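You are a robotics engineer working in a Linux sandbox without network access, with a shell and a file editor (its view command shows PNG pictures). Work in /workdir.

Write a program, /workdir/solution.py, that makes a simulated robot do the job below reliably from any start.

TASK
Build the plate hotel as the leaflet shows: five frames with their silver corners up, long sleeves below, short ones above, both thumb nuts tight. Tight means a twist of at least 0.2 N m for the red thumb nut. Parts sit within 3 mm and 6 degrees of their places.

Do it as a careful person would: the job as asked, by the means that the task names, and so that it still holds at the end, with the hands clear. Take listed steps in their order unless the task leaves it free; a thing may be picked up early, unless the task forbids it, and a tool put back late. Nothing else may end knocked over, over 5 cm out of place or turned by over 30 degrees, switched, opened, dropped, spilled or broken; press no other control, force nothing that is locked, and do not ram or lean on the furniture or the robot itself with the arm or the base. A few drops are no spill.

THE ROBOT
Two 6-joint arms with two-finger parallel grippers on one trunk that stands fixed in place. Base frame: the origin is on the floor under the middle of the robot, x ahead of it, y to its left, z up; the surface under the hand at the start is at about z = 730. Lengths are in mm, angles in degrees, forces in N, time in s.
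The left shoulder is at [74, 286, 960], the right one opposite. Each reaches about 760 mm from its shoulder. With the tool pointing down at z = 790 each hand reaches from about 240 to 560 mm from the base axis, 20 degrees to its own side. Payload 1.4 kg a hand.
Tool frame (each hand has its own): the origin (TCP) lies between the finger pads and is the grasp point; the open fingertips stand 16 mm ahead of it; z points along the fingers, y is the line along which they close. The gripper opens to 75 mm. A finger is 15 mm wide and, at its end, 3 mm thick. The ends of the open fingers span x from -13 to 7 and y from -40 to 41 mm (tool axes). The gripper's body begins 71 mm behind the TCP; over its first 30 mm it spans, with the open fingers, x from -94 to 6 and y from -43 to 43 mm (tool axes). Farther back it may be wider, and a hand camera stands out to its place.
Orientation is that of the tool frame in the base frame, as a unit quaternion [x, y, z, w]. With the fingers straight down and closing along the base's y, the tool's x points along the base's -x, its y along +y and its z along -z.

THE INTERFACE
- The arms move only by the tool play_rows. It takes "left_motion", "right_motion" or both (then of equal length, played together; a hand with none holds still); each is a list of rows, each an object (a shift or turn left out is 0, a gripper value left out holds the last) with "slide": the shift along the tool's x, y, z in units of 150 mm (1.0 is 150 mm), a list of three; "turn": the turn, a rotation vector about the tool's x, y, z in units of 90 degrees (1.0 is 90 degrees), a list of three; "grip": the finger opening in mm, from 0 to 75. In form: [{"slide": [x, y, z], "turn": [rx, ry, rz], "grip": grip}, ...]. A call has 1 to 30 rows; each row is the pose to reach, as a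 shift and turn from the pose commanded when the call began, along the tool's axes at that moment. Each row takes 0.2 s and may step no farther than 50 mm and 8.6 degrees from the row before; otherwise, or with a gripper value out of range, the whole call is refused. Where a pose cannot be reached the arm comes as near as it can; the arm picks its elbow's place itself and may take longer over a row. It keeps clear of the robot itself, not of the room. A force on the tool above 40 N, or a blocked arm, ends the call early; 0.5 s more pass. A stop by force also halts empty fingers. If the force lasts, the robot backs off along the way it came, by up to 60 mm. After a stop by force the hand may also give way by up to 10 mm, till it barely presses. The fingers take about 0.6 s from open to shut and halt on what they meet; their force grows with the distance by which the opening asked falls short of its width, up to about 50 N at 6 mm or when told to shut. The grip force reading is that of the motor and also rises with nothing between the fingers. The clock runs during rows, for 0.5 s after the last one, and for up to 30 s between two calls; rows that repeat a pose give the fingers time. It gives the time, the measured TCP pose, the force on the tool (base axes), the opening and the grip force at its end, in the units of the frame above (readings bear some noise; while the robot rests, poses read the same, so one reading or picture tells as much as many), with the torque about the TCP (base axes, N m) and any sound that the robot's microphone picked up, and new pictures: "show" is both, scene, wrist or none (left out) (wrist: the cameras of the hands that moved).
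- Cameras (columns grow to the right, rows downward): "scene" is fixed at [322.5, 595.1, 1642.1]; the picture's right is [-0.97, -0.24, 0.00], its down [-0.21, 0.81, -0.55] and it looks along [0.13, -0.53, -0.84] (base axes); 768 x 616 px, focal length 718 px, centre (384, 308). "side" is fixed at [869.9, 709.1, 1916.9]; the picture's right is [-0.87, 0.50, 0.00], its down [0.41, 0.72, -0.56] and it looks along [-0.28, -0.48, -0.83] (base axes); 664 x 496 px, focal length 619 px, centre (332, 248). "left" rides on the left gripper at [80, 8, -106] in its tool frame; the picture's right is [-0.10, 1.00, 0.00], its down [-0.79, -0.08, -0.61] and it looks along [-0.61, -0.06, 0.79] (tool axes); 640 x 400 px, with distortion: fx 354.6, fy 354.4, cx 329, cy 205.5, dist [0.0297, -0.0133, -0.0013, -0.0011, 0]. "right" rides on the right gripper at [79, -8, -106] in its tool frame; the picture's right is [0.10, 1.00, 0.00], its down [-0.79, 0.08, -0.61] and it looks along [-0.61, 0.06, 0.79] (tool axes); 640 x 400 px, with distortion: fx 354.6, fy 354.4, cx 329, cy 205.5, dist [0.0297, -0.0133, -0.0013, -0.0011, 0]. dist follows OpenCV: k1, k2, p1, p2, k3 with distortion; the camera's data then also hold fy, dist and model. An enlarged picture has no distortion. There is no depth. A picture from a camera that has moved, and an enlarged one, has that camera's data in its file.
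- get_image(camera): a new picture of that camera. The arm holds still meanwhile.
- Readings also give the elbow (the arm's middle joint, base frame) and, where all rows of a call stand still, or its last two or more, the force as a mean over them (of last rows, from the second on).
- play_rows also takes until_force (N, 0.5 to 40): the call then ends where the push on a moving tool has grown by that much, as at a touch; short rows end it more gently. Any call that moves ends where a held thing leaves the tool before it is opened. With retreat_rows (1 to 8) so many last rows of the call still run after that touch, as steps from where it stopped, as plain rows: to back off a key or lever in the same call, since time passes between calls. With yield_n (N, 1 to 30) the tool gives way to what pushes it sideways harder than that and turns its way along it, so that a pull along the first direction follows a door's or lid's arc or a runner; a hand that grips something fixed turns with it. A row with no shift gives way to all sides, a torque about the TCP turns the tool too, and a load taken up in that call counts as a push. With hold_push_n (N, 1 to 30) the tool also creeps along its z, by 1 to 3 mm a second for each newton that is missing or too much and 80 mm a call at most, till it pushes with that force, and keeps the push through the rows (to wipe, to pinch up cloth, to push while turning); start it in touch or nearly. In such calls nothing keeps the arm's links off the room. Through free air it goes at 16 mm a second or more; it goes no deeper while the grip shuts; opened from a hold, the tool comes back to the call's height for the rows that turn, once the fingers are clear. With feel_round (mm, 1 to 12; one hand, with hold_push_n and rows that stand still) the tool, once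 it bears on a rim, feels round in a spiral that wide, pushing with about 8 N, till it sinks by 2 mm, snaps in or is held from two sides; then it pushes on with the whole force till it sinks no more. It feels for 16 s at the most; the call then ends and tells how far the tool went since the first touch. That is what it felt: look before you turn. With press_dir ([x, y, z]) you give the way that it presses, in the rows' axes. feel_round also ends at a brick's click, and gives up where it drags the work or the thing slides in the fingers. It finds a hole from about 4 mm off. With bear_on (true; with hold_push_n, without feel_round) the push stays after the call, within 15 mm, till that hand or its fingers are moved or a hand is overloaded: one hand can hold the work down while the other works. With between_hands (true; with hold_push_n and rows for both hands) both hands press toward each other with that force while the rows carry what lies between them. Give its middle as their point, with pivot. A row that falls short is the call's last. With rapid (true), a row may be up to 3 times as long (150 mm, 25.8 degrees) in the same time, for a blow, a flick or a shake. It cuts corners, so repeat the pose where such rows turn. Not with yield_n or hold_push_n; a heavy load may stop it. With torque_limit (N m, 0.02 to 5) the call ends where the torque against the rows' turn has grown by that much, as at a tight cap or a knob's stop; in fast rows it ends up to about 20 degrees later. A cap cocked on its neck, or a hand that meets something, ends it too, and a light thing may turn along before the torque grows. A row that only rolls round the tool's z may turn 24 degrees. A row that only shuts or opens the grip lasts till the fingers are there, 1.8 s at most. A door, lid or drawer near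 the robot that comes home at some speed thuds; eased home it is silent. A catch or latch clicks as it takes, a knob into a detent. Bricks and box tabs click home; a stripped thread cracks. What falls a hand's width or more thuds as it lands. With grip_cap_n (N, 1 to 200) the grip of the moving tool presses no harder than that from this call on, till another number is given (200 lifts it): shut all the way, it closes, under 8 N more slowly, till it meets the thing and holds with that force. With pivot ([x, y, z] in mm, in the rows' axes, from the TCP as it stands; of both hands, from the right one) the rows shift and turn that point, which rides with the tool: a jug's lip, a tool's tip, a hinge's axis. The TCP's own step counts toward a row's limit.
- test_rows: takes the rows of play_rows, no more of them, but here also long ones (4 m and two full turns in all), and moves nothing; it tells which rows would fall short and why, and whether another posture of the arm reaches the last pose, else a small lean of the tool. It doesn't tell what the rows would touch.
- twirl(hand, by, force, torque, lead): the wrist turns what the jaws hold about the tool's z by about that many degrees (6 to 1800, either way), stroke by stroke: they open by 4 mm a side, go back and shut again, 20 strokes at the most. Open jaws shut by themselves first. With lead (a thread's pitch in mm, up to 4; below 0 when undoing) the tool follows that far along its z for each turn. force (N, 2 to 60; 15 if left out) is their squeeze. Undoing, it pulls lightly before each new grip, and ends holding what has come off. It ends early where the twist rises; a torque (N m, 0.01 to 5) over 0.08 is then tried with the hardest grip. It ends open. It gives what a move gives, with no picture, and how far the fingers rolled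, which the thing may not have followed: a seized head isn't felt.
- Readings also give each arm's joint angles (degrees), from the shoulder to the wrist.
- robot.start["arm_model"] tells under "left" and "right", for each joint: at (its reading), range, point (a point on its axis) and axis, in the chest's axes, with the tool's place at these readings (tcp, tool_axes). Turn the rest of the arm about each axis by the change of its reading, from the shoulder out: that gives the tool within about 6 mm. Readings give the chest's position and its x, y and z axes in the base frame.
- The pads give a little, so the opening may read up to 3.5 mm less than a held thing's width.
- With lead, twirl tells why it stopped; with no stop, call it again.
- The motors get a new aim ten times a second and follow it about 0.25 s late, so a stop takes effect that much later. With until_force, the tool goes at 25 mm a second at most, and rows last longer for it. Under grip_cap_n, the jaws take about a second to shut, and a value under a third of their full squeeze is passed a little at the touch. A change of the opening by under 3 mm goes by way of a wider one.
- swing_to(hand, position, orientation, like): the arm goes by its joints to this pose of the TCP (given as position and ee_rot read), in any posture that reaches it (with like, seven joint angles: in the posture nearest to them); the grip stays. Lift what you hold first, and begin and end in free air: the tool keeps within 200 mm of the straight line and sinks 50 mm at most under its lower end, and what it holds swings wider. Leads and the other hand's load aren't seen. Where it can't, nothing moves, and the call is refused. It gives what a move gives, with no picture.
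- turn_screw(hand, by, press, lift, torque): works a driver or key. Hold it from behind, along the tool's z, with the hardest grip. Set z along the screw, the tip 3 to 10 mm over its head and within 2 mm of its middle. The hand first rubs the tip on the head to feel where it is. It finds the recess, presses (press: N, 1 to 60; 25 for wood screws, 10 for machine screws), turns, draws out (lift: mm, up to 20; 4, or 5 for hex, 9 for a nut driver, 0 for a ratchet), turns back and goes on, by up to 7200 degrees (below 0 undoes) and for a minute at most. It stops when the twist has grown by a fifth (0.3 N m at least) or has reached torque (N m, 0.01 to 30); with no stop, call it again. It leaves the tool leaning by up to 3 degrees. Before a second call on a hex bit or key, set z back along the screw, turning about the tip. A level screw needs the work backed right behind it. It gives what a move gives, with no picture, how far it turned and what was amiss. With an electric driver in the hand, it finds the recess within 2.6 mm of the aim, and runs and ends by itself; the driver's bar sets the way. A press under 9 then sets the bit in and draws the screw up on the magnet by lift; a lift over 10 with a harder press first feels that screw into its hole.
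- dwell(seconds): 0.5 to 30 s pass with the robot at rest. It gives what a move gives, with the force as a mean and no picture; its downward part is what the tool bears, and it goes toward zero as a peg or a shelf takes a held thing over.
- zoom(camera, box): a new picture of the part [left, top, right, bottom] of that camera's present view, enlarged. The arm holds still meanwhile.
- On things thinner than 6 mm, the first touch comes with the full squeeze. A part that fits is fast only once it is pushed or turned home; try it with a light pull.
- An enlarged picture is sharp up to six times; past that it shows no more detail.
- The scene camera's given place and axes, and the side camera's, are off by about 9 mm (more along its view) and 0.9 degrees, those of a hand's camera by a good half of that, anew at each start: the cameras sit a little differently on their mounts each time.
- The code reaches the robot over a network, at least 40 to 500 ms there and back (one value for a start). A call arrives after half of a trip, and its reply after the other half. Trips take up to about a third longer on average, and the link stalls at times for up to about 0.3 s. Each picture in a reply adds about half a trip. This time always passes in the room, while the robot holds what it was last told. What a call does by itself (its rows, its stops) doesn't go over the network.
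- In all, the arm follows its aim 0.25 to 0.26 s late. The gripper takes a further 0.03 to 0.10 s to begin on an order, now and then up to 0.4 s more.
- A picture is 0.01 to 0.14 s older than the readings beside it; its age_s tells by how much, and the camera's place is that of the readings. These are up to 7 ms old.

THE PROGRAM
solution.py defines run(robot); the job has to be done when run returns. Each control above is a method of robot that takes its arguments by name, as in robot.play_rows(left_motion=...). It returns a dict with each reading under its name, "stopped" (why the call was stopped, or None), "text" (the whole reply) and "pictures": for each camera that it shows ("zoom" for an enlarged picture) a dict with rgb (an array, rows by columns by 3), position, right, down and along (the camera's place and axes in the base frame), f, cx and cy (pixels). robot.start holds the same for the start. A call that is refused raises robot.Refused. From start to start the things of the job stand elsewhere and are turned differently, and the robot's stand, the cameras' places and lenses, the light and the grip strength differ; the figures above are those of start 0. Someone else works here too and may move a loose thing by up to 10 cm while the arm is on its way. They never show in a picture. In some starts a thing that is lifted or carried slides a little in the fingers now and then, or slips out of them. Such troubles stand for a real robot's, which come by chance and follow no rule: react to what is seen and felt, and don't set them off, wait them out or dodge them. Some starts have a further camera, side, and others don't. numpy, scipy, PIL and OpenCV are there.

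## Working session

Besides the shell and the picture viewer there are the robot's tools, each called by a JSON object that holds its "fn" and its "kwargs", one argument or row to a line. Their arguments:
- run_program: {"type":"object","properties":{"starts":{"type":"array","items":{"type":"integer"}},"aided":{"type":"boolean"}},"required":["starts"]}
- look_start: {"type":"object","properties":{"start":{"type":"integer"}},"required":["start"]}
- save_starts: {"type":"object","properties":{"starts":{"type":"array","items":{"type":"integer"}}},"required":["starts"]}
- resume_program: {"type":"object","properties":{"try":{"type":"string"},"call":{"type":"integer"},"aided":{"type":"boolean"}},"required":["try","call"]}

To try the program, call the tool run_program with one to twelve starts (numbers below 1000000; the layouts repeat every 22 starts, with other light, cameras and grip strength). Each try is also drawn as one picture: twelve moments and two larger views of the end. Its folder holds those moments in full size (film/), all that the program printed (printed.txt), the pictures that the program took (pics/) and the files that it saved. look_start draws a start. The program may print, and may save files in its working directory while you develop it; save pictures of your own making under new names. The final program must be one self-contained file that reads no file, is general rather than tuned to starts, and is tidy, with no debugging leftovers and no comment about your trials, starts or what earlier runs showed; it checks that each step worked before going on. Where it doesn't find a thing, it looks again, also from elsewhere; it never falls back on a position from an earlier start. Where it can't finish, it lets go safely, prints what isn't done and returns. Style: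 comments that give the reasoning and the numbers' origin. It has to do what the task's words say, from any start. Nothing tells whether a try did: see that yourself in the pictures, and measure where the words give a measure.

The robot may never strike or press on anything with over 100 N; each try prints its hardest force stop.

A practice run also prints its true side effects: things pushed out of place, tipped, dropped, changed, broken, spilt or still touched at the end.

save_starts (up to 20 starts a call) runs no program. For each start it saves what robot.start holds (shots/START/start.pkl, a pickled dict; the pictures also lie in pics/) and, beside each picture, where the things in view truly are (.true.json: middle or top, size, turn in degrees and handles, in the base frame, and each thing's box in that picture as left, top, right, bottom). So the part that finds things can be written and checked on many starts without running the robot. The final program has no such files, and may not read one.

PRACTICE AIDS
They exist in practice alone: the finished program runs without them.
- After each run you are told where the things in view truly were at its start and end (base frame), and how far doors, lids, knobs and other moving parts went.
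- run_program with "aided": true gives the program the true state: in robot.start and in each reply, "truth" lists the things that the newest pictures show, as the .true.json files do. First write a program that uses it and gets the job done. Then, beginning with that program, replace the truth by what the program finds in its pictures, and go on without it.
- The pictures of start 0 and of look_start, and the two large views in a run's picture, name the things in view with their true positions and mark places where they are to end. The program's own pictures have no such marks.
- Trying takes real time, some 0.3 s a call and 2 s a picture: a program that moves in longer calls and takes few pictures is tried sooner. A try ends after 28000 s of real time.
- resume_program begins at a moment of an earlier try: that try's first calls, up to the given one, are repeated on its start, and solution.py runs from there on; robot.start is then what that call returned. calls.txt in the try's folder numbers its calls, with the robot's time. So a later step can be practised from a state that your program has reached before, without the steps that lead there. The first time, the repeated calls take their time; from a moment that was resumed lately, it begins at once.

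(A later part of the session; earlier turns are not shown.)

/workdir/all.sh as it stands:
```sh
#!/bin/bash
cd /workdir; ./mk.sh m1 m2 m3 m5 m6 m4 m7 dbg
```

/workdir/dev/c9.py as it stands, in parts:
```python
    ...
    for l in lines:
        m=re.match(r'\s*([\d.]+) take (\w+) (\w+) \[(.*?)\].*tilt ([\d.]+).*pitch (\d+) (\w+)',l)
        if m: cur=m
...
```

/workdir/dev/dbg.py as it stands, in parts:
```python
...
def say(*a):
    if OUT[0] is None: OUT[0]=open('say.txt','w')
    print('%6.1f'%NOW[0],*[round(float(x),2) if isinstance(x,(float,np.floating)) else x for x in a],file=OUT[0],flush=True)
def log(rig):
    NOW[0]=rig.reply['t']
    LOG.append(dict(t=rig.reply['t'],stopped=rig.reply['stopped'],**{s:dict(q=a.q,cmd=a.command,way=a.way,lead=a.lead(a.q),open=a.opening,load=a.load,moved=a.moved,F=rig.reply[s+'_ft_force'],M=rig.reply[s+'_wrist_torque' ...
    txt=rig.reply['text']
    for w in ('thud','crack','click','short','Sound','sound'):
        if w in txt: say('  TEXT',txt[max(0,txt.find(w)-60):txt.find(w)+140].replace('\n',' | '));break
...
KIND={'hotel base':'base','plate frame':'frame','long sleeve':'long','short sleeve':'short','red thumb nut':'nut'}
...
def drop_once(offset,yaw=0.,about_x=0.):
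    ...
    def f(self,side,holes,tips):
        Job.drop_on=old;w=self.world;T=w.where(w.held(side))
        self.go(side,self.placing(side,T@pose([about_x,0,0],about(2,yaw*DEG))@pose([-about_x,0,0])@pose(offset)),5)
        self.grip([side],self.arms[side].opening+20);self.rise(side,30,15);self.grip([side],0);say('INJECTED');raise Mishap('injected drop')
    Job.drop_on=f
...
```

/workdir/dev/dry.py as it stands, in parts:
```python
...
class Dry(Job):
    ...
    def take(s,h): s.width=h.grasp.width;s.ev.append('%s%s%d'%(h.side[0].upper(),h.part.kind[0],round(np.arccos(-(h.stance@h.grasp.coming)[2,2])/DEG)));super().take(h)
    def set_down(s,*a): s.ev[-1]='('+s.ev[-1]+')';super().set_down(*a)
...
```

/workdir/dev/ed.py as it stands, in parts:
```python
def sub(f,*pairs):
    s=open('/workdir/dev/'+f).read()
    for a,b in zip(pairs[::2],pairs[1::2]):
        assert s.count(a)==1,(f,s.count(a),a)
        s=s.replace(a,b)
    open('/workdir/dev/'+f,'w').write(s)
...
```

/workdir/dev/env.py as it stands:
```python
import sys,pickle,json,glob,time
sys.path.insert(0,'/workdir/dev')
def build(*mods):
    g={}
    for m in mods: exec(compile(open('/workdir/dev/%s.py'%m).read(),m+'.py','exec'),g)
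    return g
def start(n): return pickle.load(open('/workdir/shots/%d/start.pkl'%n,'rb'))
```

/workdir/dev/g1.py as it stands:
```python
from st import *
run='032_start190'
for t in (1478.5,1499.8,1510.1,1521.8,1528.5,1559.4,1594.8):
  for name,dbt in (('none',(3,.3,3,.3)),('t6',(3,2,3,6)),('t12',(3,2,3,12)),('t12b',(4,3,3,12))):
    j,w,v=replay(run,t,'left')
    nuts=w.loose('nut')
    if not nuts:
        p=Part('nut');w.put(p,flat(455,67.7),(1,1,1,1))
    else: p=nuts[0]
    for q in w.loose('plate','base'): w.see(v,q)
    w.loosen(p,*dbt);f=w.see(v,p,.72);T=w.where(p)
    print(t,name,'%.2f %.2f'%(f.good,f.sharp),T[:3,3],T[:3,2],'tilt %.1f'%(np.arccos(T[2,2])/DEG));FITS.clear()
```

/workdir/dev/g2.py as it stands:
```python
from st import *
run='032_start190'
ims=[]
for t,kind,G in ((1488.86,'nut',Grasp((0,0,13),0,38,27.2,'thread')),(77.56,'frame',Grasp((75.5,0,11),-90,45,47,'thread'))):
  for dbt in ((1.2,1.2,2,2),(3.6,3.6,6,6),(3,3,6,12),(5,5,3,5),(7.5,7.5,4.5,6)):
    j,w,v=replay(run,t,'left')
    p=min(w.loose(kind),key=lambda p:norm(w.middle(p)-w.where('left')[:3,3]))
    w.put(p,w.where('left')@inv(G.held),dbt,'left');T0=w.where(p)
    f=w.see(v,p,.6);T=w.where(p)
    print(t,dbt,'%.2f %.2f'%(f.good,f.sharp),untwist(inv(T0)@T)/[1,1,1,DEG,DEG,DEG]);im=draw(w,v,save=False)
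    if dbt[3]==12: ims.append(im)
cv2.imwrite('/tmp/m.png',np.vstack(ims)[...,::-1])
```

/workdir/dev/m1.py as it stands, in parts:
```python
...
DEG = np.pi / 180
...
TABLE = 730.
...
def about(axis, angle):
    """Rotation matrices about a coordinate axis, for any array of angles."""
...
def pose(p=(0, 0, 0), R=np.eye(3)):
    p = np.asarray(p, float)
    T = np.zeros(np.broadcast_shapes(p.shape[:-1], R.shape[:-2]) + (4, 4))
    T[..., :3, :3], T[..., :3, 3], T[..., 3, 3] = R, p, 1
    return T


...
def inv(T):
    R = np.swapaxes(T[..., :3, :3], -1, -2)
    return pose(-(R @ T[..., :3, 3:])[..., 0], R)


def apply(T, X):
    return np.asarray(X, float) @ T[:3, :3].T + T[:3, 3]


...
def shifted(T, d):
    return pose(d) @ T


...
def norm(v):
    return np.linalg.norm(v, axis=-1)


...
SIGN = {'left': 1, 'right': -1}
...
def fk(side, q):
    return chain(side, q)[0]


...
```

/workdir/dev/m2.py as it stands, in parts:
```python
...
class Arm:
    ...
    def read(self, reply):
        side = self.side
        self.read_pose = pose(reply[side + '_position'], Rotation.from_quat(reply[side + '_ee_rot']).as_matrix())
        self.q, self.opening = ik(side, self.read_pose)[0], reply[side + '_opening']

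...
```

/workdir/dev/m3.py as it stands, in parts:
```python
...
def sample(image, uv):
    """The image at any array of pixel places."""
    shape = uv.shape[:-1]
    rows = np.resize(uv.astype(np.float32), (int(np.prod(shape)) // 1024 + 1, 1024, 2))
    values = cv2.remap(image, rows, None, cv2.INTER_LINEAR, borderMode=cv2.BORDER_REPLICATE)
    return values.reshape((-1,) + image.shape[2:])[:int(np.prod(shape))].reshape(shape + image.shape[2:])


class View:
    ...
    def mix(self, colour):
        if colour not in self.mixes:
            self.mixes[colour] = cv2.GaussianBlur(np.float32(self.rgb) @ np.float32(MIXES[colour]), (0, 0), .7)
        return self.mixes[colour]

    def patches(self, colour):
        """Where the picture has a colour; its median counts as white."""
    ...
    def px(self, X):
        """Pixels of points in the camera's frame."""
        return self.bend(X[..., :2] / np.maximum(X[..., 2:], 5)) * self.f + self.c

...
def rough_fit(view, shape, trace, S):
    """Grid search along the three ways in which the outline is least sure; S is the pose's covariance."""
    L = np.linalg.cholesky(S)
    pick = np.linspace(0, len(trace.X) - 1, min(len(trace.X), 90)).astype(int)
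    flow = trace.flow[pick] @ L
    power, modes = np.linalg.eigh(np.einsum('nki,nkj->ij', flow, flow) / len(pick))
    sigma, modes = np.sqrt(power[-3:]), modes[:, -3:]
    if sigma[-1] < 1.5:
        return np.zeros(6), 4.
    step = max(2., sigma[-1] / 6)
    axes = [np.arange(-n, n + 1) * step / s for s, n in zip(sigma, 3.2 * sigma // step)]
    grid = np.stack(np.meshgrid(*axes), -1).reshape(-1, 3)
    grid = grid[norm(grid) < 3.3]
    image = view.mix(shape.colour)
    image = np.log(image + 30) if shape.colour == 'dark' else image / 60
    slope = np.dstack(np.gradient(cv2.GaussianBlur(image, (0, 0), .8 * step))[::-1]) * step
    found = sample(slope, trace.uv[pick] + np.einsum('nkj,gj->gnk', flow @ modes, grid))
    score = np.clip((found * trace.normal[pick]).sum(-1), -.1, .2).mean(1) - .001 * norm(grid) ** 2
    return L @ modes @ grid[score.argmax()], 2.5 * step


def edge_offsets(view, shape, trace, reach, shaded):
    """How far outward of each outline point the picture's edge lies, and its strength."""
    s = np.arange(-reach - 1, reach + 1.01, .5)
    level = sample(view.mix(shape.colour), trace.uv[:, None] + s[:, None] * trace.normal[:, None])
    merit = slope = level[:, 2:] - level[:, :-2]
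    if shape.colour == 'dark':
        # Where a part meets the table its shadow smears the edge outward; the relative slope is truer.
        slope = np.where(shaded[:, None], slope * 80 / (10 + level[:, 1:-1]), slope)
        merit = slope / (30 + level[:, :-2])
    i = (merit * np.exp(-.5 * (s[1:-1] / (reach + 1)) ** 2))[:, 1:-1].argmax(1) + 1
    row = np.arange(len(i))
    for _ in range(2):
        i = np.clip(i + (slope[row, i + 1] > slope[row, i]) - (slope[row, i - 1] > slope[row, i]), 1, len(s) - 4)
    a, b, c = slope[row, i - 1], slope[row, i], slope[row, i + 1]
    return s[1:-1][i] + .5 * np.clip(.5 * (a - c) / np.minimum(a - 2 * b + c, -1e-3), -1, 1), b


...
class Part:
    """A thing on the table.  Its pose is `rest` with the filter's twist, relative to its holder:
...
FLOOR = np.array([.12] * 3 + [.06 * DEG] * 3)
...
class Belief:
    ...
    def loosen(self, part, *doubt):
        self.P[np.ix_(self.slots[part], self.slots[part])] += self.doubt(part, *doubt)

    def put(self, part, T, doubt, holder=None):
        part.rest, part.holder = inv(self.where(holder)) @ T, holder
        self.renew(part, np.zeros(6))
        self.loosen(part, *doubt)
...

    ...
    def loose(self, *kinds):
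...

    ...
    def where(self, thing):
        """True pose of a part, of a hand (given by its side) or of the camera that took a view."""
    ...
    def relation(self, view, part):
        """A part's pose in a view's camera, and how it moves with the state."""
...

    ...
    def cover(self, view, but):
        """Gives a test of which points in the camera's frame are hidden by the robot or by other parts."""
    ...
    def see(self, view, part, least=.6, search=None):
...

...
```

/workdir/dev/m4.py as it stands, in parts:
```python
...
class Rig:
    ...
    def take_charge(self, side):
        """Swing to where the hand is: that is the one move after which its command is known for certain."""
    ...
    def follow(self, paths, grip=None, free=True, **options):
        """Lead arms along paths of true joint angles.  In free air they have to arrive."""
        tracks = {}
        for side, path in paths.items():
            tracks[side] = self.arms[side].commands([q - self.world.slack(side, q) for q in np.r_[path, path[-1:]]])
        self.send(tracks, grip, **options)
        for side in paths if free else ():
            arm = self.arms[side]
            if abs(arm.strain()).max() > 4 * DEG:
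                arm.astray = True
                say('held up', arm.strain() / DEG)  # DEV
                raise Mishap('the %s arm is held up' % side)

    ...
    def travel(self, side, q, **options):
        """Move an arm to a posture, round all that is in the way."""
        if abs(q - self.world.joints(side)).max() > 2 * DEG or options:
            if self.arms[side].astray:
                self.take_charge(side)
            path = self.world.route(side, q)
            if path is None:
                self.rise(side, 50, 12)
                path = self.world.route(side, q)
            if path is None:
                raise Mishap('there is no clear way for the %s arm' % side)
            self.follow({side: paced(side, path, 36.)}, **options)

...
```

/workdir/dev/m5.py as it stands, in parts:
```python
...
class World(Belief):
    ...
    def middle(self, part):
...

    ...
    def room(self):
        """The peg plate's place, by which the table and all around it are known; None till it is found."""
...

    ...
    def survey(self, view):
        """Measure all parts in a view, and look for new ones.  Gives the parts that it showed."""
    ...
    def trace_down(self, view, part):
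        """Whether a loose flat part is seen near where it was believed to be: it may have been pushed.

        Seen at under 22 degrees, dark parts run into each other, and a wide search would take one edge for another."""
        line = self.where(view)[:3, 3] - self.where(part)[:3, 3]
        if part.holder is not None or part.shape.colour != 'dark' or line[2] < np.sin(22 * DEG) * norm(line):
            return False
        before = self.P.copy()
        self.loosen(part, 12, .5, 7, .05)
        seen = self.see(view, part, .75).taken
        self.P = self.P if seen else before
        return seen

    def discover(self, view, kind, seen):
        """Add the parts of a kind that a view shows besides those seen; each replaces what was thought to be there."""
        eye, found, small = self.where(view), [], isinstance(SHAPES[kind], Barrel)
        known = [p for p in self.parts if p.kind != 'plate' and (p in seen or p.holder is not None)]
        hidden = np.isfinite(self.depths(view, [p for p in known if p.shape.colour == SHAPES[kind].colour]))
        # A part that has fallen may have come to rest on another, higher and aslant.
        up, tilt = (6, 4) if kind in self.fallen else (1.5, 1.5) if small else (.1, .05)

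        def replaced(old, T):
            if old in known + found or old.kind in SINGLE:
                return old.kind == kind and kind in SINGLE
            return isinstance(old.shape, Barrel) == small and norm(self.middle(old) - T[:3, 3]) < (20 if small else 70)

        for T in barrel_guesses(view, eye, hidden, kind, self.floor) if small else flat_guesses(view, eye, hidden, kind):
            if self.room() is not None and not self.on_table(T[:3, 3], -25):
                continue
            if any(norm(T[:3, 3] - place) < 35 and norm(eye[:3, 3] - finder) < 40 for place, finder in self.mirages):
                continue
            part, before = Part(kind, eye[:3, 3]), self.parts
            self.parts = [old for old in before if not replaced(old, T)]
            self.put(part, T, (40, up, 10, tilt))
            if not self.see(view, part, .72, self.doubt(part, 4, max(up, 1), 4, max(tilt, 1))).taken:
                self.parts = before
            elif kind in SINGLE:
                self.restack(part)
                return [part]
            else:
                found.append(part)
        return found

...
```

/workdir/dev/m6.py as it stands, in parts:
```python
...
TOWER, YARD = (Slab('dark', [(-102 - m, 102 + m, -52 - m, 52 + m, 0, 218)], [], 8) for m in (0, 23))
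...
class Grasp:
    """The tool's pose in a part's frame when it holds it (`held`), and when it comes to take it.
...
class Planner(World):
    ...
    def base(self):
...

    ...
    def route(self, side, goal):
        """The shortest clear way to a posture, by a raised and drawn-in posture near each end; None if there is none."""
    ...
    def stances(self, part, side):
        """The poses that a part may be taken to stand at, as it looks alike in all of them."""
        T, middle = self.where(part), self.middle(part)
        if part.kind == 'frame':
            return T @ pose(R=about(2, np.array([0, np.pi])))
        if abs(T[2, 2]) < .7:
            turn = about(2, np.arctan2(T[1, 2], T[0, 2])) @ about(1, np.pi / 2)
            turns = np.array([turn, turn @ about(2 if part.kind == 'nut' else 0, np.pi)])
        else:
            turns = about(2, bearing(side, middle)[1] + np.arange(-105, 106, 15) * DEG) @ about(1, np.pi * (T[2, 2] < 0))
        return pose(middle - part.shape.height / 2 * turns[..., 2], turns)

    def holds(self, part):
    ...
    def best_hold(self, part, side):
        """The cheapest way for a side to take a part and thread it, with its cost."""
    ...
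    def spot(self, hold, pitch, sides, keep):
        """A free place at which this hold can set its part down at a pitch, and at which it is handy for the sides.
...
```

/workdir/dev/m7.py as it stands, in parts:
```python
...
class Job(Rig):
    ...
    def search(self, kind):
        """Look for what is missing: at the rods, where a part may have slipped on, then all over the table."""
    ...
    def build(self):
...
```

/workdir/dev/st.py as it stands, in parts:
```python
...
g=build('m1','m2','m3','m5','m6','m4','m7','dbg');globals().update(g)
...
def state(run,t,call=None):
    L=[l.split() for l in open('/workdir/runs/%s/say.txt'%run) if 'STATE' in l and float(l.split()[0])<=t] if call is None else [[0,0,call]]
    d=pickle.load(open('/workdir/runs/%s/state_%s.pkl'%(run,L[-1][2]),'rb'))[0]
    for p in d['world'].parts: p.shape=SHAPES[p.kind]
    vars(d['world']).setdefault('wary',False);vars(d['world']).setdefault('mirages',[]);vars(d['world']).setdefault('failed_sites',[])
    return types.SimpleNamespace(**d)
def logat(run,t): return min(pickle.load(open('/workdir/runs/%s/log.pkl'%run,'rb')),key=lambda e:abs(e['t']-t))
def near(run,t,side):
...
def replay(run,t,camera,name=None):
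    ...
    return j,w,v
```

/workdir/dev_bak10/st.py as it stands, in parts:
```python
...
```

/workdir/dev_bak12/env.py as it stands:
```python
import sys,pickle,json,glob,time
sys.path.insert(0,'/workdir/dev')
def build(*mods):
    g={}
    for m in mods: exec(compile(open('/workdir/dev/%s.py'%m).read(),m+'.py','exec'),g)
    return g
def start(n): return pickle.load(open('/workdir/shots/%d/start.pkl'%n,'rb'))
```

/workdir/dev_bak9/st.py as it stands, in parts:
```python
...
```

```bash
cd /workdir/dev; cp m3.py old3_m3.py; python3 - <<'EOF'
from ed import *
sub('m3.py','''    image = view.mix(shape.colour)
    image = np.log(image + 30) if shape.colour == 'dark' else image / 60
''','''    image = view.mix(shape.colour)
    image = np.log(image + 30) if shape.colour == 'dark' else image / 60
    if isinstance(shape, Barrel):
        image = .2 * image - view.patches(shape.colour)
''',
'''    level = sample(view.mix(shape.colour), trace.uv[:, None] + s[:, None] * trace.normal[:, None])
    merit = slope = level[:, 2:] - level[:, :-2]
''','''    uv = trace.uv[:, None] + s[:, None] * trace.normal[:, None]
    level = sample(view.mix(shape.colour), uv)
    merit = slope = level[:, 2:] - level[:, :-2]
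    if isinstance(shape, Barrel):
        # An edge from black to white may be the stronger, but it doesn't have the part's colour just inside it.
        merit = slope * (.2 + sample(view.patches(shape.colour), uv[:, 1:-1] - 2 * trace.normal[:, None]))
''')
sub('m5.py','''        """Whether a loose flat part is seen near where it was believed to be: it may have been pushed.

        Seen at under 22 degrees, dark parts run into each other, and a wide search would take one edge for another."""
        line = self.where(view)[:3, 3] - self.where(part)[:3, 3]
        if part.holder is not None or part.shape.colour != 'dark' or line[2] < np.sin(22 * DEG) * norm(line):
            return False
        before = self.P.copy()
        self.loosen(part, 12, .5, 7, .05)
''','''        """Whether a loose part is seen near where it was believed to be: a flat one may have been pushed,
        a small one may lean on an edge.

        Seen at under 22 degrees, dark parts run into each other, and a wide search would take one edge for another."""
        line, small = self.where(view)[:3, 3] - self.where(part)[:3, 3], isinstance(part.shape, Barrel)
        if part.holder is not None or part.kind == 'plate' or not small and line[2] < np.sin(22 * DEG) * norm(line):
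            return False
        before = self.P.copy()
        self.loosen(part, *((3, 2, 3, 12) if small else (12, .5, 7, .05)))
''','''up, tilt = (6, 4) if kind in self.fallen else''','''up, tilt = (6, 10 if small else 4) if kind in self.fallen else''')
sub('m6.py','''        return pose(middle - part.shape.height / 2 * turns[..., 2], turns)
''','''        # Where a part leans, the pads set it straight only sideways; for the rest the hand has to lean with it.
        x, _, z = (T[:3, 2] @ turns).T
        turns = turns @ about(1, np.arctan(x / z))
        return pose(middle - part.shape.height / 2 * turns[..., 2], turns)
''')
sub('m4.py','''        for side, path in paths.items():
            tracks[side] =''','''        for side, path in paths.items():
            if self.arms[side].astray:
                self.take_charge(side)
            tracks[side] =''','''            if self.arms[side].astray:
                self.take_charge(side)
            path = self.world.route(side, q)
''','''            path = self.world.route(side, q)
''')
EOF
export OMP_NUM_THREADS=1; python3 g2.py | head -5; python3 g1.py | grep -E "none|t12 "
cat > g3.py <<'EOF'
"""regression of barrel fits, old against new"""
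from st import *
old=build('m1','m2','old3_m3','dbg');old['Barrel']=Barrel
OldFit=old['Fit']
rows=[]
for run in sys.argv[1:]:
    G=None
    for l in open('/workdir/runs/%s/say.txt'%run):
        a=l.split();t=float(a[0])
        if a[1]=='STATE': G=None;shut=False;t0=t
        if a[1]=='take': G=(a[2],a[3],float(a[a.index('tilt')+1]),a[a.index('pitch')+1],a[-2]);shut=False
        if a[1]=='shut': shut=True
        if a[1]=='sunk': G=None
        if a[1]!='pic' or a[3] not in SIGN or len(a)>4 and a[4] in('zoom','rod','confirm','nut','tip') or G is None or t==t0: continue
        try: j,w,v=replay(run,t-.04,a[3])
        except Exception: continue
        todo=[]
        if shut:
            if G[0]=='frame' or G[3]!='0' or G[4]!='thread' or a[3]!=G[1]: continue
            p=Part(G[0]);g=Grasp((0,0,{'long':28,'short':15,'nut':13}[G[0]]),0,G[2],18,'thread')
            w.put(p,w.where(G[1])@inv(g.held),(1.5,1.5,2,2),G[1]);todo=[p]
        else:
            todo=w.loose('long','short','nut')
            for p in w.loose('plate','frame'): w.see(v,p)
            for p in todo: w.loosen(p,3,.3,3,.3)
        for p in todo:
            T,J=w.relation(v,p);S=J@w.P@J.T+np.diag(FLOOR**2);h=w.cover(v,p)
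            f=[F(v,p.shape,T,S,h,not shut) for F in (OldFit,Fit)]
            if f[0].share>.35 and hasattr(f[0],'T') and hasattr(f[1],'T'):
                c=[apply(x.T,[0,0,p.shape.height/2]) for x in f];d=norm(c[0]-c[1]);px=norm(v.px(c[0])-v.px(c[1]))
                rows.append((shut,f[0].good,f[1].good,d,px))
                if (f[0].good>.6)!=(f[1].good>.6) or abs(f[0].good-f[1].good)>.15 or px>.7 and f[1].good>.6: print(run,t,a[3],p.kind,'held' if shut else 'loose','%.2f %.2f d %.1f px %.1f dist %.0f'%(*rows[-1][1:],norm(c[0])))
R=np.array(rows)
for k in (0,1): r=R[R[:,0]==k];print(k,len(r),'mean good',r[:,1:3].mean(0),'taken',(r[:,1:3]>.6).sum(0),'d med/95',np.percentile(r[:,3],[50,95]))
EOF
(python3 g3.py 032_start176 032_start177 032_start181 032_start182 032_start185 032_start186 > /tmp/a.txt 2>&1 &); python3 g3.py 032_start187 032_start188 032_start190 032_start192 032_start193 032_start194; sleep 15; cat /tmp/a.txt
```

```text
1488.86 (1.2, 1.2, 2, 2) 0.74 0.73 [ 0.95 -0.33  1.29 -0.74  4.56 -0.  ]
1488.86 (3.6, 3.6, 6, 6) 0.74 0.73 [ 3.14 -0.71  0.53 -1.81  6.75  0.  ]
1488.86 (3, 3, 6, 12) 0.73 0.70 [ 1.93 -0.86  0.97 -2.09  7.73 -0.11]
1488.86 (5, 5, 3, 5) 0.76 0.76 [ 5.68 -0.7  -0.36 -1.53  5.5  -0.07]
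1488.86 (7.5, 7.5, 4.5, 6) 0.74 0.74 [ 8.52 -0.84 -1.37 -1.72  4.87 -0.04]
1478.5 none 0.84 0.74 [453.56  68.   729.54] [ 0.01 -0.02  1.  ] tilt 1.2
1478.5 t12 0.74 0.70 [452.2   67.98 730.44] [ 0.01 -0.    1.  ] tilt 0.7
1499.8 none 0.46 0.36 [455.   67.7 730. ] [0. 0. 1.] tilt 0.0
1499.8 t12 0.85 0.59 [453.23  68.13 732.  ] [0.36 0.03 0.93] tilt 21.2
1510.1 none 0.00 0.00 [455.   67.7 730. ] [0. 0. 1.] tilt 0.0
1510.1 t12 0.86 0.61 [453.41  68.1  732.57] [0.37 0.02 0.93] tilt 21.5
1521.8 none 0.60 0.45 [455.45  67.18 729.98] [0. 0. 1.] tilt 0.1
1521.8 t12 0.88 0.65 [453.18  66.73 729.8 ] [0.32 0.04 0.95] tilt 18.6
1528.5 none 0.41 0.33 [455.   67.7 730. ] [0. 0. 1.] tilt 0.0
1528.5 t12 0.81 0.52 [452.93  67.9  731.7 ] [0.35 0.03 0.93] tilt 20.9
1559.4 none 0.42 0.34 [455.   67.7 730. ] [0. 0. 1.] tilt 0.0
1559.4 t12 0.82 0.59 [453.07  68.3  732.67] [0.36 0.03 0.93] tilt 21.0
1594.8 none 0.43 0.35 [455.   67.7 730. ] [0. 0. 1.] tilt 0.0
1594.8 t12 0.82 0.54 [453.23  67.81 731.98] [0.36 0.03 0.93] tilt 20.9
032_start187 85.1 left short held 0.21 0.00 d 0.0 px 0.0 dist 148
032_start187 178.8 right long held 0.20 0.00 d 4.0 px 9.9 dist 144
032_start187 724.9 right short held 0.93 0.97 d 1.0 px 1.6 dist 144
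032_start188 539.4 right short held 0.93 0.90 d 0.8 px 1.3 dist 144
032_start188 583.5 left short held 0.93 1.00 d 4.5 px 2.3 dist 135
032_start190 1488.9 left nut held 0.39 0.74 d 4.5 px 7.1 dist 142
032_start192 310.5 right short loose 0.89 0.83 d 8.5 px 2.3 dist 439
032_start192 320.7 right long held 0.75 0.97 d 5.3 px 3.1 dist 133
032_start193 96.8 right long held 0.31 0.00 d 8.1 px 18.3 dist 158
0 185 mean good [0.94 0.95] taken [179 179] d med/95 [0.   0.26]
1 132 mean good [0.94 0.94] taken [125 126] d med/95 [0.03 0.89]
032_start182 507.8 right short held 0.90 0.92 d 1.4 px 0.8 dist 140
032_start185 60.3 right long held 0.68 0.75 d 0.4 px 0.8 dist 145
0 214 mean good [0.96 0.96] taken [211 211] d med/95 [0.  0.1]
1 136 mean good [0.95 0.95] taken [131 131] d med/95 [0.02 0.16]
```

```bash
cd /workdir/dev; cat > g4.py <<'EOF'
from st import *
for run in sorted(glob.glob('/workdir/runs/0[23]*_start*')):
    if not os.path.exists(run+'/say.txt') or not os.path.exists(run+'/log.pkl'): continue
    L=open(run+'/say.txt').read().split('\n');last=None
    if 'INJECTED' in ''.join(L): continue
    for i,l in enumerate(L):
        a=l.split()
        if len(a)>3 and a[1]=='take': last=a
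        if 'MISHAP' in l and ('held thing left' in l or 'slipped' in l):
            e=logat(os.path.basename(run),float(a[0]));side=last[3];p=fk(side,e[side]['q'])[:3,3]
            nxt=next((x for x in L[i:] if ' take '+last[2] in x),'')
            import re
            pos=re.search(r'\[(.*?)\]',nxt);pos=np.array(pos.group(1).split(),float) if pos else None
            print(os.path.basename(run),a[0],last[2],side,'tcp',p.round(),'next',None if pos is None else pos.round(),nxt[nxt.find('pitch'):][:10],'dt %.0f'%(float(nxt.split()[0])-float(a[0])) if nxt else '', open(run+'/printed.txt').read().strip().split('\n')[-1][:12])
EOF
OMP_NUM_THREADS=1 python3 g4.py 2>&1 | tail -50
```

```text
020_start10 1371.4 nut right tcp [540. -89. 939.] next None   stack 14 tig
020_start5 1648.2 nut right tcp [532. -66. 953.] next None   stack 14 tig
020_start5 1709.7 nut right tcp [503. -53. 946.] next None   stack 14 tig
020_start5 1811.0 nut right tcp [504. -53. 945.] next None   stack 14 tig
021_start3 490.3 frame right tcp [430. 197. 783.] next [467. 180. 730.] pitch 0 dt 8 stack 12 tig
021_start3 656.2 frame right tcp [ 749. -232.  835.] next [ 747. -226.  730.] pitch 0 dt 8 stack 12 tig
021_start3 739.2 frame right tcp [ 452. -523.  781.] next [ 463. -446.  731.] pitch 0 dt 19 stack 12 tig
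021_start4 247.2 frame right tcp [ 672. -204.  998.] next [ 485. -379.  730.] pitch 0 dt 104 stack 3 tigh
022_start46 230.2 frame left tcp [519. 102. 981.] next [523. 350. 730.] pitch 0 dt 118 stack 1 tigh
022_start58 948.4 nut right tcp [580. -92. 966.] next [455.  68. 730.] pitch 0 dt 296 stack 15 tig
022_start61 488.1 frame left tcp [ 530.   55. 1050.] next [547.  94. 734.] pitch 0 dt 8 stack 15 tig
022_start64 1605.6 nut left tcp [561.  69. 972.] next None   stack 15 tig
030_start81 105.7 frame left tcp [376. 382. 762.] next [515. 283. 730.] pitch 0 th dt 16 stack 15 tig
030_start81 141.3 frame left tcp [517. 360. 769.] next [ 556. -244.  730.] pitch 0 th dt 6 stack 15 tig
030_start86 457.9 frame left tcp [675. 308. 831.] next [ 727. -275.  730.] pitch 0 th dt 8 stack 15 tig
032_start176 622.6 short left tcp [461. 106. 978.] next [302. 238. 730.] pitch 0 th dt 6 stack 15 tig
032_start187 816.7 frame right tcp [ 699. -245.  777.] next [ 712. -277.  730.] pitch 0 fe dt 17 stack 15 tig
032_start188 633.1 frame left tcp [637. 398. 772.] next [ 682. -318.  730.] pitch 0 th dt 7 stack 15 tig
032_start188 795.7 frame left tcp [641. 396. 814.] next [642. 297. 730.] pitch 0 th dt 6 stack 15 tig
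032_start194 248.4 frame right tcp [ 475. -158. 1039.] next [ 494. -188.  735.] pitch 0 th dt 6 stack 15 tig
032_start194 624.8 frame left tcp [ 476.  229. 1022.] next [478. 297. 730.] pitch 0 th dt 7 stack 15 tig
```

```bash
cd /workdir/dev; cat > hook_102.py <<'EOF'
def hook(job):
    w=job.world;old=Job.step;todo=['nut','long']
    def report(tag,part):
        T=w.where(part);say('HOOK',tag,part in w.parts,T[:3,3],'tilt',np.arccos(T[2,2])/DEG,[(t['centre'],t['tilt']) for t in TRUTH if KIND.get(t['name'])==part.kind and norm(np.array(t['centre'])-w.middle(part))<40])
    def step(self):
        if not todo: raise SystemExit
        kind=todo[0];self.survey('scene')
        for a in self.arms.values(): a.astray=True
        R=w.room()
        part=min(w.loose(kind),key=lambda p:norm(w.middle(p)-apply(R,[55,0,0])))
        cost,hold=min((w.best_hold(part,s) for s in SIGN),key=lambda o:o[0])
        report('before',part)
        self.take(hold);report('held',part)
        if not getattr(self,'leaned',False):
            self.leaned=True
            if kind=='nut': T=shifted(hold.stance,R[:3,:3]@[-4,0,6])
            else:
                T=pose(apply(R,[52,-45,0])*[1,1,0]+[0,0,TABLE+8],hold.stance[:3,:3])
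            self.set_down(hold.side,T,hold.grasp.opening);report('leaning',part)
        else:
            self.leaned=False;todo.pop(0)
            T=w.spot(hold,0,SIGN,[(YARD,w.where(w.base()))]);hold.stance=T
            self.set_down(hold.side,T,hold.grasp.opening);report('upright',part)
    Job.step=step
EOF
cp hook_102.py hook_124.py; cp hook_102.py hook_146.py; ../all.sh; export OMP_NUM_THREADS=1; python3 dry.py 0 6 | cut -c1-200
```

```text
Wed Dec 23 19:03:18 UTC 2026
0 OK  1279s cpu29 (Ll10) BASE519,60,90@90,90 Lf40 Rl38 Ll38 Lf40 Rl38 Ll0 Rf40 Ls38 Rs38 Lf40 Ls38 Rs38 (Rf50) Rf40 Rn38 Ln38
6 OK  1294s cpu32 (Ll38) (Rl38) Rf40 Rl50 Ll38 Lf40 Ll38 Rl38 Rf40 Ls38 Rs38 Lf40 Ls38 (Ls46) Rs0 (Lf28) Lf40 Rn38 Ln38
```

{"fn": "run_program", "kwargs": {
  "starts": [102,124,146],
  "aided": true
}}

```text
start 102: the program ran to its end; ended at 183 s after 121 calls; force stops 0; side effects: none; picture: runs/033_start102/film.png
truly, at the start (base frame, mm): hotel base middle [598.0, 6.0, 837.0], turned -96.0 degrees; plate frame middle [653.0, 270.0, 739.0], turned -86.0 degrees; long sleeve middle [434.0, -141.0, 750.0], turned 90.0 degrees; long sleeve middle [341.0, -114.0, 750.0], turned 102.0 degrees; plate frame middle [748.0, -245.0, 739.0], turned 138.0 degrees; long sleeve middle [472.0, -100.0, 750.0], turned -168.0 degrees; long sleeve middle [315.0, -5.0, 750.0], turned -70.0 degrees; plate frame middle [517.0, 232.0, 739.0], turned -89.0 degrees; short sleeve middle [326.0, -52.0, 742.0], turned 167.0 degrees; short sleeve middle [345.0, -246.0, 742.0], turned -136.0 degrees; plate frame middle [535.0, -237.0, 739.0], turned -77.0 degrees; short sleeve middle [422.0, -316.0, 742.0], turned 38.0 degrees; short sleeve middle [310.0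, 160.0, 742.0], turned 24.0 degrees; plate frame middle [396.0, 297.0, 739.0], turned -85.0 degrees; red thumb nut middle [464.0, 54.0, 738.0], turned -93.0 degrees; red thumb nut middle [555.0, -379.0, 738.0], turned -150.0 degrees
truly, at the end (base frame, mm): hotel base middle [598.0, 6.0, 837.0], turned -96.0 degrees; plate frame middle [653.0, 270.0, 739.0], turned -86.0 degrees; long sleeve middle [434.0, -141.0, 750.0], turned 90.0 degrees; long sleeve middle [341.0, -114.0, 750.0], turned 102.0 degrees; plate frame middle [748.0, -245.0, 739.0], turned 138.0 degrees; long sleeve middle [476.0, -30.0, 739.0], turned -129.0 degrees; long sleeve middle [315.0, -5.0, 750.0], turned -70.0 degrees; plate frame middle [517.0, 232.0, 739.0], turned -89.0 degrees; short sleeve middle [326.0, -52.0, 742.0], turned 167.0 degrees; short sleeve middle [345.0, -246.0, 742.0], turned -136.0 degrees; plate frame middle [535.0, -237.0, 739.0], turned -77.0 degrees; short sleeve middle [422.0, -316.0, 742.0], turned 38.0 degrees; short sleeve middle [310.0, 160.0, 742.0], turned 24.0 degrees; plate frame middle [396.0, 297.0, 739.0], turned -85.0 degrees; red thumb nut middle [460.0, 57.0, 741.0], turned -100.0 degrees; red thumb nut middle [555.0, -379.0, 738.0], turned -150.0 degrees
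At 72 s: the thumb nut is not where it was.
At 96 s: matmul: Input operand 0 does not have enough dimensions (has 0, gufunc core with signature (n?,k),(k,m?)->(n?,m?) requires 1).
At 139 s: the long sleeve is not where it was.
At 164 s: matmul: Input operand 1 does not have enough dimensions (has 0, gufunc core with signature (n?,k),(k,m?)->(n?,m?) requires 1).
At 166 s: matmul: Input operand 1 does not have enough dimensions (has 0, gufunc core with signature (n?,k),(k,m?)->(n?,m?) requires 1).
At 168 s: matmul: Input operand 1 does not have enough dimensions (has 0, gufunc core with signature (n?,k),(k,m?)->(n?,m?) requires 1).
At 169 s: matmul: Input operand 1 does not have enough dimensions (has 0, gufunc core with signature (n?,k),(k,m?)->(n?,m?) requires 1).
At 171 s: matmul: Input operand 1 does not have enough dimensions (has 0, gufunc core with signature (n?,k),(k,m?)->(n?,m?) requires 1).
Not done: frame (part 1 of 15) not fitted; long sleeve (part 2 of 15) not fitted; long sleeve (part 3 of 15) not fitted; frame (part 4 of 15) not fitted; long sleeve (part 5 of 15) not fitted; long sleeve (part 6 of 15) not fitted; frame (part 7 of 15) not fitted; short sleeve (part 8 of 15) not fitted; short sleeve (part 9 of 15) not fitted; frame (part 10 of 15) not fitted; short sleeve (part 11 of 15) not fitted; short sleeve (part 12 of 15) not fitted; frame (part 13 of 15) not fitted; thumb nut (part 14 of 15) not fitted; thumb nut (part 15 of 15) not fitted; left thumb nut not tight; right thumb nut not tight.
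stack 0 tight set() t 182.9

start 124: the program ran to its end; ended at 193 s after 115 calls; force stops 0; side effects: none; picture: runs/033_start124/film.png
truly, at the start (base frame, mm): hotel base middle [598.0, 6.0, 837.0], turned -96.0 degrees; plate frame middle [653.0, 270.0, 739.0], turned -86.0 degrees; long sleeve middle [434.0, -141.0, 750.0], turned 90.0 degrees; long sleeve middle [341.0, -114.0, 750.0], turned 102.0 degrees; plate frame middle [748.0, -245.0, 739.0], turned 138.0 degrees; long sleeve middle [472.0, -100.0, 750.0], turned -168.0 degrees; long sleeve middle [315.0, -5.0, 750.0], turned -70.0 degrees; plate frame middle [517.0, 232.0, 739.0], turned -89.0 degrees; short sleeve middle [326.0, -52.0, 742.0], turned 167.0 degrees; short sleeve middle [345.0, -246.0, 742.0], turned -136.0 degrees; plate frame middle [535.0, -237.0, 739.0], turned -77.0 degrees; short sleeve middle [422.0, -316.0, 742.0], turned 38.0 degrees; short sleeve middle [310.0, 160.0, 742.0], turned 24.0 degrees; plate frame middle [396.0, 297.0, 739.0], turned -85.0 degrees; red thumb nut middle [464.0, 54.0, 738.0], turned -93.0 degrees; red thumb nut middle [555.0, -379.0, 738.0], turned -150.0 degrees
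truly, at the end (base frame, mm): hotel base middle [598.0, 6.0, 837.0], turned -96.0 degrees; plate frame middle [653.0, 270.0, 739.0], turned -86.0 degrees; long sleeve middle [434.0, -141.0, 750.0], turned 90.0 degrees; long sleeve middle [341.0, -114.0, 750.0], turned 102.0 degrees; plate frame middle [748.0, -245.0, 739.0], turned 138.0 degrees; long sleeve middle [482.0, -22.0, 739.0], turned -100.0 degrees; long sleeve middle [315.0, -5.0, 750.0], turned -70.0 degrees; plate frame middle [517.0, 232.0, 739.0], turned -89.0 degrees; short sleeve middle [326.0, -52.0, 742.0], turned 167.0 degrees; short sleeve middle [345.0, -246.0, 742.0], turned -136.0 degrees; plate frame middle [535.0, -237.0, 739.0], turned -77.0 degrees; short sleeve middle [422.0, -316.0, 742.0], turned 38.0 degrees; short sleeve middle [310.0, 160.0, 742.0], turned 24.0 degrees; plate frame middle [396.0, 297.0, 739.0], turned -85.0 degrees; red thumb nut middle [464.0, 51.0, 740.0], turned -93.0 degrees; red thumb nut middle [555.0, -379.0, 738.0], turned -150.0 degrees
At 91 s: matmul: Input operand 0 does not have enough dimensions (has 0, gufunc core with signature (n?,k),(k,m?)->(n?,m?) requires 1).
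At 136 s: the long sleeve is not where it was.
At 166 s: matmul: Input operand 1 does not have enough dimensions (has 0, gufunc core with signature (n?,k),(k,m?)->(n?,m?) requires 1).
At 169 s: matmul: Input operand 1 does not have enough dimensions (has 0, gufunc core with signature (n?,k),(k,m?)->(n?,m?) requires 1).
At 171 s: matmul: Input operand 1 does not have enough dimensions (has 0, gufunc core with signature (n?,k),(k,m?)->(n?,m?) requires 1).
At 172 s: matmul: Input operand 1 does not have enough dimensions (has 0, gufunc core with signature (n?,k),(k,m?)->(n?,m?) requires 1).
At 174 s: matmul: Input operand 1 does not have enough dimensions (has 0, gufunc core with signature (n?,k),(k,m?)->(n?,m?) requires 1).
At 176 s: matmul: Input operand 1 does not have enough dimensions (has 0, gufunc core with signature (n?,k),(k,m?)->(n?,m?) requires 1).
Not done: frame (part 1 of 15) not fitted; long sleeve (part 2 of 15) not fitted; long sleeve (part 3 of 15) not fitted; frame (part 4 of 15) not fitted; long sleeve (part 5 of 15) not fitted; long sleeve (part 6 of 15) not fitted; frame (part 7 of 15) not fitted; short sleeve (part 8 of 15) not fitted; short sleeve (part 9 of 15) not fitted; frame (part 10 of 15) not fitted; short sleeve (part 11 of 15) not fitted; short sleeve (part 12 of 15) not fitted; frame (part 13 of 15) not fitted; thumb nut (part 14 of 15) not fitted; thumb nut (part 15 of 15) not fitted; left thumb nut not tight; right thumb nut not tight.
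stack 0 tight set() t 193.0

start 146: the program ran to its end; ended at 99 s after 69 calls; force stops 0; side effects: none; picture: runs/033_start146/film.png
truly, at the start (base frame, mm): hotel base middle [598.0, 6.0, 837.0], turned -96.0 degrees; plate frame middle [653.0, 270.0, 739.0], turned -86.0 degrees; long sleeve middle [434.0, -141.0, 750.0], turned 90.0 degrees; long sleeve middle [341.0, -114.0, 750.0], turned 102.0 degrees; plate frame middle [748.0, -245.0, 739.0], turned 138.0 degrees; long sleeve middle [472.0, -100.0, 750.0], turned -168.0 degrees; long sleeve middle [315.0, -5.0, 750.0], turned -70.0 degrees; plate frame middle [517.0, 232.0, 739.0], turned -89.0 degrees; short sleeve middle [326.0, -52.0, 742.0], turned 167.0 degrees; short sleeve middle [345.0, -246.0, 742.0], turned -136.0 degrees; plate frame middle [535.0, -237.0, 739.0], turned -77.0 degrees; short sleeve middle [422.0, -316.0, 742.0], turned 38.0 degrees; short sleeve middle [310.0, 160.0, 742.0], turned 24.0 degrees; plate frame middle [396.0, 297.0, 739.0], turned -85.0 degrees; red thumb nut middle [464.0, 54.0, 738.0], turned -93.0 degrees; red thumb nut middle [555.0, -379.0, 738.0], turned -150.0 degrees
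truly, at the end (base frame, mm): hotel base middle [598.0, 6.0, 837.0], turned -96.0 degrees; plate frame middle [653.0, 270.0, 739.0], turned -86.0 degrees; long sleeve middle [434.0, -141.0, 750.0], turned 90.0 degrees; long sleeve middle [341.0, -114.0, 750.0], turned 102.0 degrees; plate frame middle [748.0, -245.0, 739.0], turned 138.0 degrees; long sleeve middle [472.0, -100.0, 750.0], turned -168.0 degrees; long sleeve middle [315.0, -5.0, 750.0], turned -70.0 degrees; plate frame middle [517.0, 232.0, 739.0], turned -89.0 degrees; short sleeve middle [326.0, -52.0, 742.0], turned 167.0 degrees; short sleeve middle [345.0, -246.0, 742.0], turned -136.0 degrees; plate frame middle [535.0, -237.0, 739.0], turned -77.0 degrees; short sleeve middle [422.0, -316.0, 742.0], turned 38.0 degrees; short sleeve middle [310.0, 160.0, 742.0], turned 24.0 degrees; plate frame middle [396.0, 297.0, 739.0], turned -85.0 degrees; red thumb nut middle [465.0, 56.0, 741.0], turned -92.0 degrees; red thumb nut middle [555.0, -379.0, 738.0], turned -150.0 degrees
At 76 s: the thumb nut is not where it was.
At 83 s: 'NoneType' object has no attribute 'part'.
At 86 s: 'NoneType' object has no attribute 'part'.
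At 89 s: 'NoneType' object has no attribute 'part'.
At 91 s: 'NoneType' object has no attribute 'part'.
At 94 s: 'NoneType' object has no attribute 'part'.
At 97 s: 'NoneType' object has no attribute 'part'.
Not done: frame (part 1 of 15) not fitted; long sleeve (part 2 of 15) not fitted; long sleeve (part 3 of 15) not fitted; frame (part 4 of 15) not fitted; long sleeve (part 5 of 15) not fitted; long sleeve (part 6 of 15) not fitted; frame (part 7 of 15) not fitted; short sleeve (part 8 of 15) not fitted; short sleeve (part 9 of 15) not fitted; frame (part 10 of 15) not fitted; short sleeve (part 11 of 15) not fitted; short sleeve (part 12 of 15) not fitted; frame (part 13 of 15) not fitted; thumb nut (part 14 of 15) not fitted; thumb nut (part 15 of 15) not fitted; left thumb nut not tight; right thumb nut not tight.
stack 0 tight set() t 99.3
```

```bash
cd /workdir; for s in 102 124 146; do echo == $s; awk '$1+0>=45' runs/033_start$s/say.txt | grep -v "trim\|STATE" | cut -c1-200 | grep -v "^ *File\|^ *[a-zA-Z~^]" | head -34; done; grep -A14 -m1 CRASH runs/033_start102/say.txt | tail -8
```

```text
== 102
  50.1     pic 18 left  fi0.91/1.00
  50.1   way up nut 0.7 0.57
  56.5   shut 26.3 54.6
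  60.0     pic 19 left  nu0.79/0.65 |nut [-7.61 12.13  2.82 -2.21]
  60.0 HOOK held True [453.09  69.38 780.83] tilt 2.79 [([461.0, 57.0, 786.0], 5)]
  68.2     pic 20 left  fi0.92/1.00 nu!0.45/0.91 nu!0.57/0.91 nu!0.48/1.00
  68.2 HOOK leaning True [451.87  67.24 735.52] tilt 0.67 [([464.0, 57.0, 741.0], 44)]
  68.2     pic 21 scene  
  68.2 HOOK before True [451.87  67.24 735.52] tilt 0.67 [([464.0, 57.0, 741.0], 44)]
  68.2 take nut left [451.87  67.24 735.52] cost 14.52 tilt 43.33 width 27.2 pitch 0 thread 45.2
  72.1     pic 22 left  fi0.92/1.00 nu!0.58/0.85 nu!0.60/0.85 nu!0.64/1.00
  72.1 MISHAP the thumb nut is not where it was
  79.0     pic 23 scene  
  79.0 HOOK before True [455.65  70.18 730.  ] tilt 0.03 [([464.0, 57.0, 741.0], 44)]
  79.0 take nut right [455.65  70.18 730.  ] cost 22.08 tilt 43.99 width 27.2 pitch 0 thread 45.2
  85.1     pic 24 right  fi0.96/1.00
  85.1   way up nut 0.73 0.4
  92.7   shut 26.3 55.3
  96.3     pic 25 right  nu0.83/0.65 |nut [ -7.75  12.19   2.38 -37.4 ]
  96.3 HOOK held True [455.15  66.99 787.44] tilt 6.6 [([462.0, 55.0, 793.0], 44)]
  96.3 CRASH Traceback (most recent call last):
  96.3 MISHAP matmul: Input operand 0 does not have enough dimensions (has 0, gufunc core with signature (n?,k),(k,m?)->(n?,m?) requires 1)
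 107.4     pic 26 right  fi0.90/1.00 nu!0.00/0.87 nu!0.55/0.87 nu!0.00/0.89
 112.3     pic 27 scene  
 112.3 HOOK before True [468.55 -87.8  730.08] tilt 0.22 [([472.0, -100.0, 750.0], 0)]
 112.3 take long left [468.5  -87.85 730.08] cost 5.36 tilt 43.92 width 18.0 pitch 0 thread 36.0
 118.4     pic 28 left  fi0.97/1.00
 123.3   shut 16.9 55.2
 126.7     pic 29 left  lo0.95/0.62 |long [-3.62 11.33  0.47  0.22]
 126.7 HOOK held True [463.96 -85.77 775.47] tilt 1.22 [([468.0, -97.0, 795.0], 1)]
 135.4     pic 30 left  fi0.95/1.00 lo!0.00/0.82 lo!0.53/0.82
 135.4 HOOK leaning True [455.76  -2.81 738.  ] tilt 0.08 []
 135.4     pic 31 scene  
 135.4 HOOK before True [455.76  -2.81 738.  ] tilt 0.08 []
== 124
  45.4     pic 13 scene  
  45.4     pic 14 right  fi0.99/1.00
  45.4     pic 15 left  fi0.97/1.00
  45.4     pic 16 side  
  45.4     pic 17 scene  
  45.4 HOOK before True [456.2   66.83 729.39] tilt 0.64 [([464.0, 54.0, 738.0], 3)]
  45.4 take nut left [456.2   66.81 729.39] cost 15.43 tilt 37.39 width 27.2 pitch 0 thread 45.2
  55.0     pic 18 left  fi0.90/1.00
  55.0   way up nut 0.72 0.61
  62.0   shut 25.9 54.9
  65.7     pic 19 left  nu0.92/0.65 |nut [-6.15 12.45  1.88 -0.92]
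  65.7 HOOK held True [453.43  69.57 779.89] tilt 3.08 [([460.0, 57.0, 786.0], 4)]
  74.5     pic 20 left  fi0.94/1.00 nu!0.37/0.88
  74.5 HOOK leaning True [449.43  66.74 735.08] tilt 23.56 [([464.0, 53.0, 741.0], 24)]
  74.5     pic 21 scene  
  74.5 HOOK before True [449.44  66.73 735.08] tilt 23.56 [([464.0, 53.0, 741.0], 24)]
  74.5 take nut left [449.43  66.31 735.07] cost 13.93 tilt 20.62 width 27.2 pitch 0 thread 45.2
  79.7     pic 22 left  fi0.81/1.00
  79.7   way up nut 0.57 0.35
  87.0   shut 26.2 54.8
  90.7     pic 23 left  nu0.78/0.64
  90.7 HOOK held True [445.55  70.03 783.91] tilt 27.26 [([459.0, 56.0, 789.0], 26)]
  90.7 CRASH Traceback (most recent call last):
  90.7 MISHAP matmul: Input operand 0 does not have enough dimensions (has 0, gufunc core with signature (n?,k),(k,m?)->(n?,m?) requires 1)
 102.0     pic 24 left  fi0.87/1.00
 106.5     pic 25 scene  
 106.5 HOOK before True [468.19 -86.33 730.  ] tilt 0.13 [([472.0, -100.0, 750.0], 0)]
 106.5 take long left [468.17 -86.35 730.  ] cost 5.35 tilt 43.91 width 18.0 pitch 0 thread 36.0
 113.1     pic 26 left  fi0.99/1.00
 118.5   shut 16.8 55.0
 122.2     pic 27 left  lo0.95/0.59 |long [-4.31 13.51 -0.42  0.28]
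 122.2 HOOK held True [468.62 -85.56 779.58] tilt 0.28 [([473.0, -99.0, 800.0], 0)]
 131.7     pic 28 left  fi0.96/1.00 lo!0.21/1.00 lo!0.49/1.00
 131.7 HOOK leaning True [455.71  -1.43 738.  ] tilt 0.09 []
== 146
  52.8     pic 18 left  fi0.96/1.00
  52.8   way up nut 0.72 0.49
  59.8   shut 26.1 55.3
  63.3     pic 19 left  nu0.83/0.61 |nut [-6.93 12.64  2.15 -2.05]
  63.3 HOOK held True [453.84  68.79 779.16] tilt 1.95 [([461.0, 56.0, 785.0], 4)]
  71.9     pic 20 left  fi0.94/1.00 nu!0.53/0.89 nu!0.65/0.89 nu!0.58/1.00
  71.9 HOOK leaning True [451.77  66.84 735.38] tilt 0.62 [([465.0, 56.0, 741.0], 44)]
  71.9     pic 21 scene  
  71.9 HOOK before True [451.77  66.84 735.38] tilt 0.62 [([465.0, 56.0, 741.0], 44)]
  71.9 take nut left [451.77  66.84 735.38] cost 14.83 tilt 43.38 width 27.2 pitch 0 thread 45.2
  76.1     pic 22 left  fi0.92/1.00 nu!0.51/0.86 nu!0.67/0.86 nu!0.00/0.41
  76.1 MISHAP the thumb nut is not where it was
  83.4     pic 23 scene  
  83.4 HOOK before True [448.38  66.45 743.6 ] tilt 90.06 [([465.0, 56.0, 741.0], 44)]
  83.4 CRASH Traceback (most recent call last):
  83.4 MISHAP 'NoneType' object has no attribute 'part'
  83.4     pic 24 scene  
  83.4 HOOK before True [448.22  66.76 743.61] tilt 90.13 [([465.0, 56.0, 741.0], 44)]
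  83.4 CRASH Traceback (most recent call last):
  83.4 MISHAP 'NoneType' object has no attribute 'part'
  83.4     pic 25 scene  
  83.4 HOOK before True [448.16  66.95 743.62] tilt 90.2 [([465.0, 56.0, 741.0], 44)]
  83.4 CRASH Traceback (most recent call last):
  83.4 MISHAP 'NoneType' object has no attribute 'part'
  83.4     pic 26 scene  
  83.4 HOOK before True [448.16  67.03 743.62] tilt 90.26 [([465.0, 56.0, 741.0], 44)]
  83.4 CRASH Traceback (most recent call last):
  83.4 MISHAP 'NoneType' object has no attribute 'part'
  83.4     pic 27 scene  
  83.4 HOOK before True [448.15  67.07 743.62] tilt 90.33 [([465.0, 56.0, 741.0], 44)]
  83.4 CRASH Traceback (most recent call last):
  83.4 MISHAP 'NoneType' object has no attribute 'part'
  83.4     pic 28 scene  
  83.4 HOOK before True [448.14  67.11 743.62] tilt 90.39 [([465.0, 56.0, 741.0], 44)]
                                  ~~~~~~~~~~~~~~^^^^^^^^^^^^^^^^^^^^^^^^
    return next(self.gen)
  File "solution.py", line 1184, in supposing
    was, part.rest = part.rest, T @ inv(twist(self.x[self.slots[part]]))
                                ~~^~~~~~~~~~~~~~~~~~~~~~~~~~~~~~~~~~~~~~
ValueError: matmul: Input operand 0 does not have enough dimensions (has 0, gufunc core with signature (n?,k),(k,m?)->(n?,m?) requires 1)
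```

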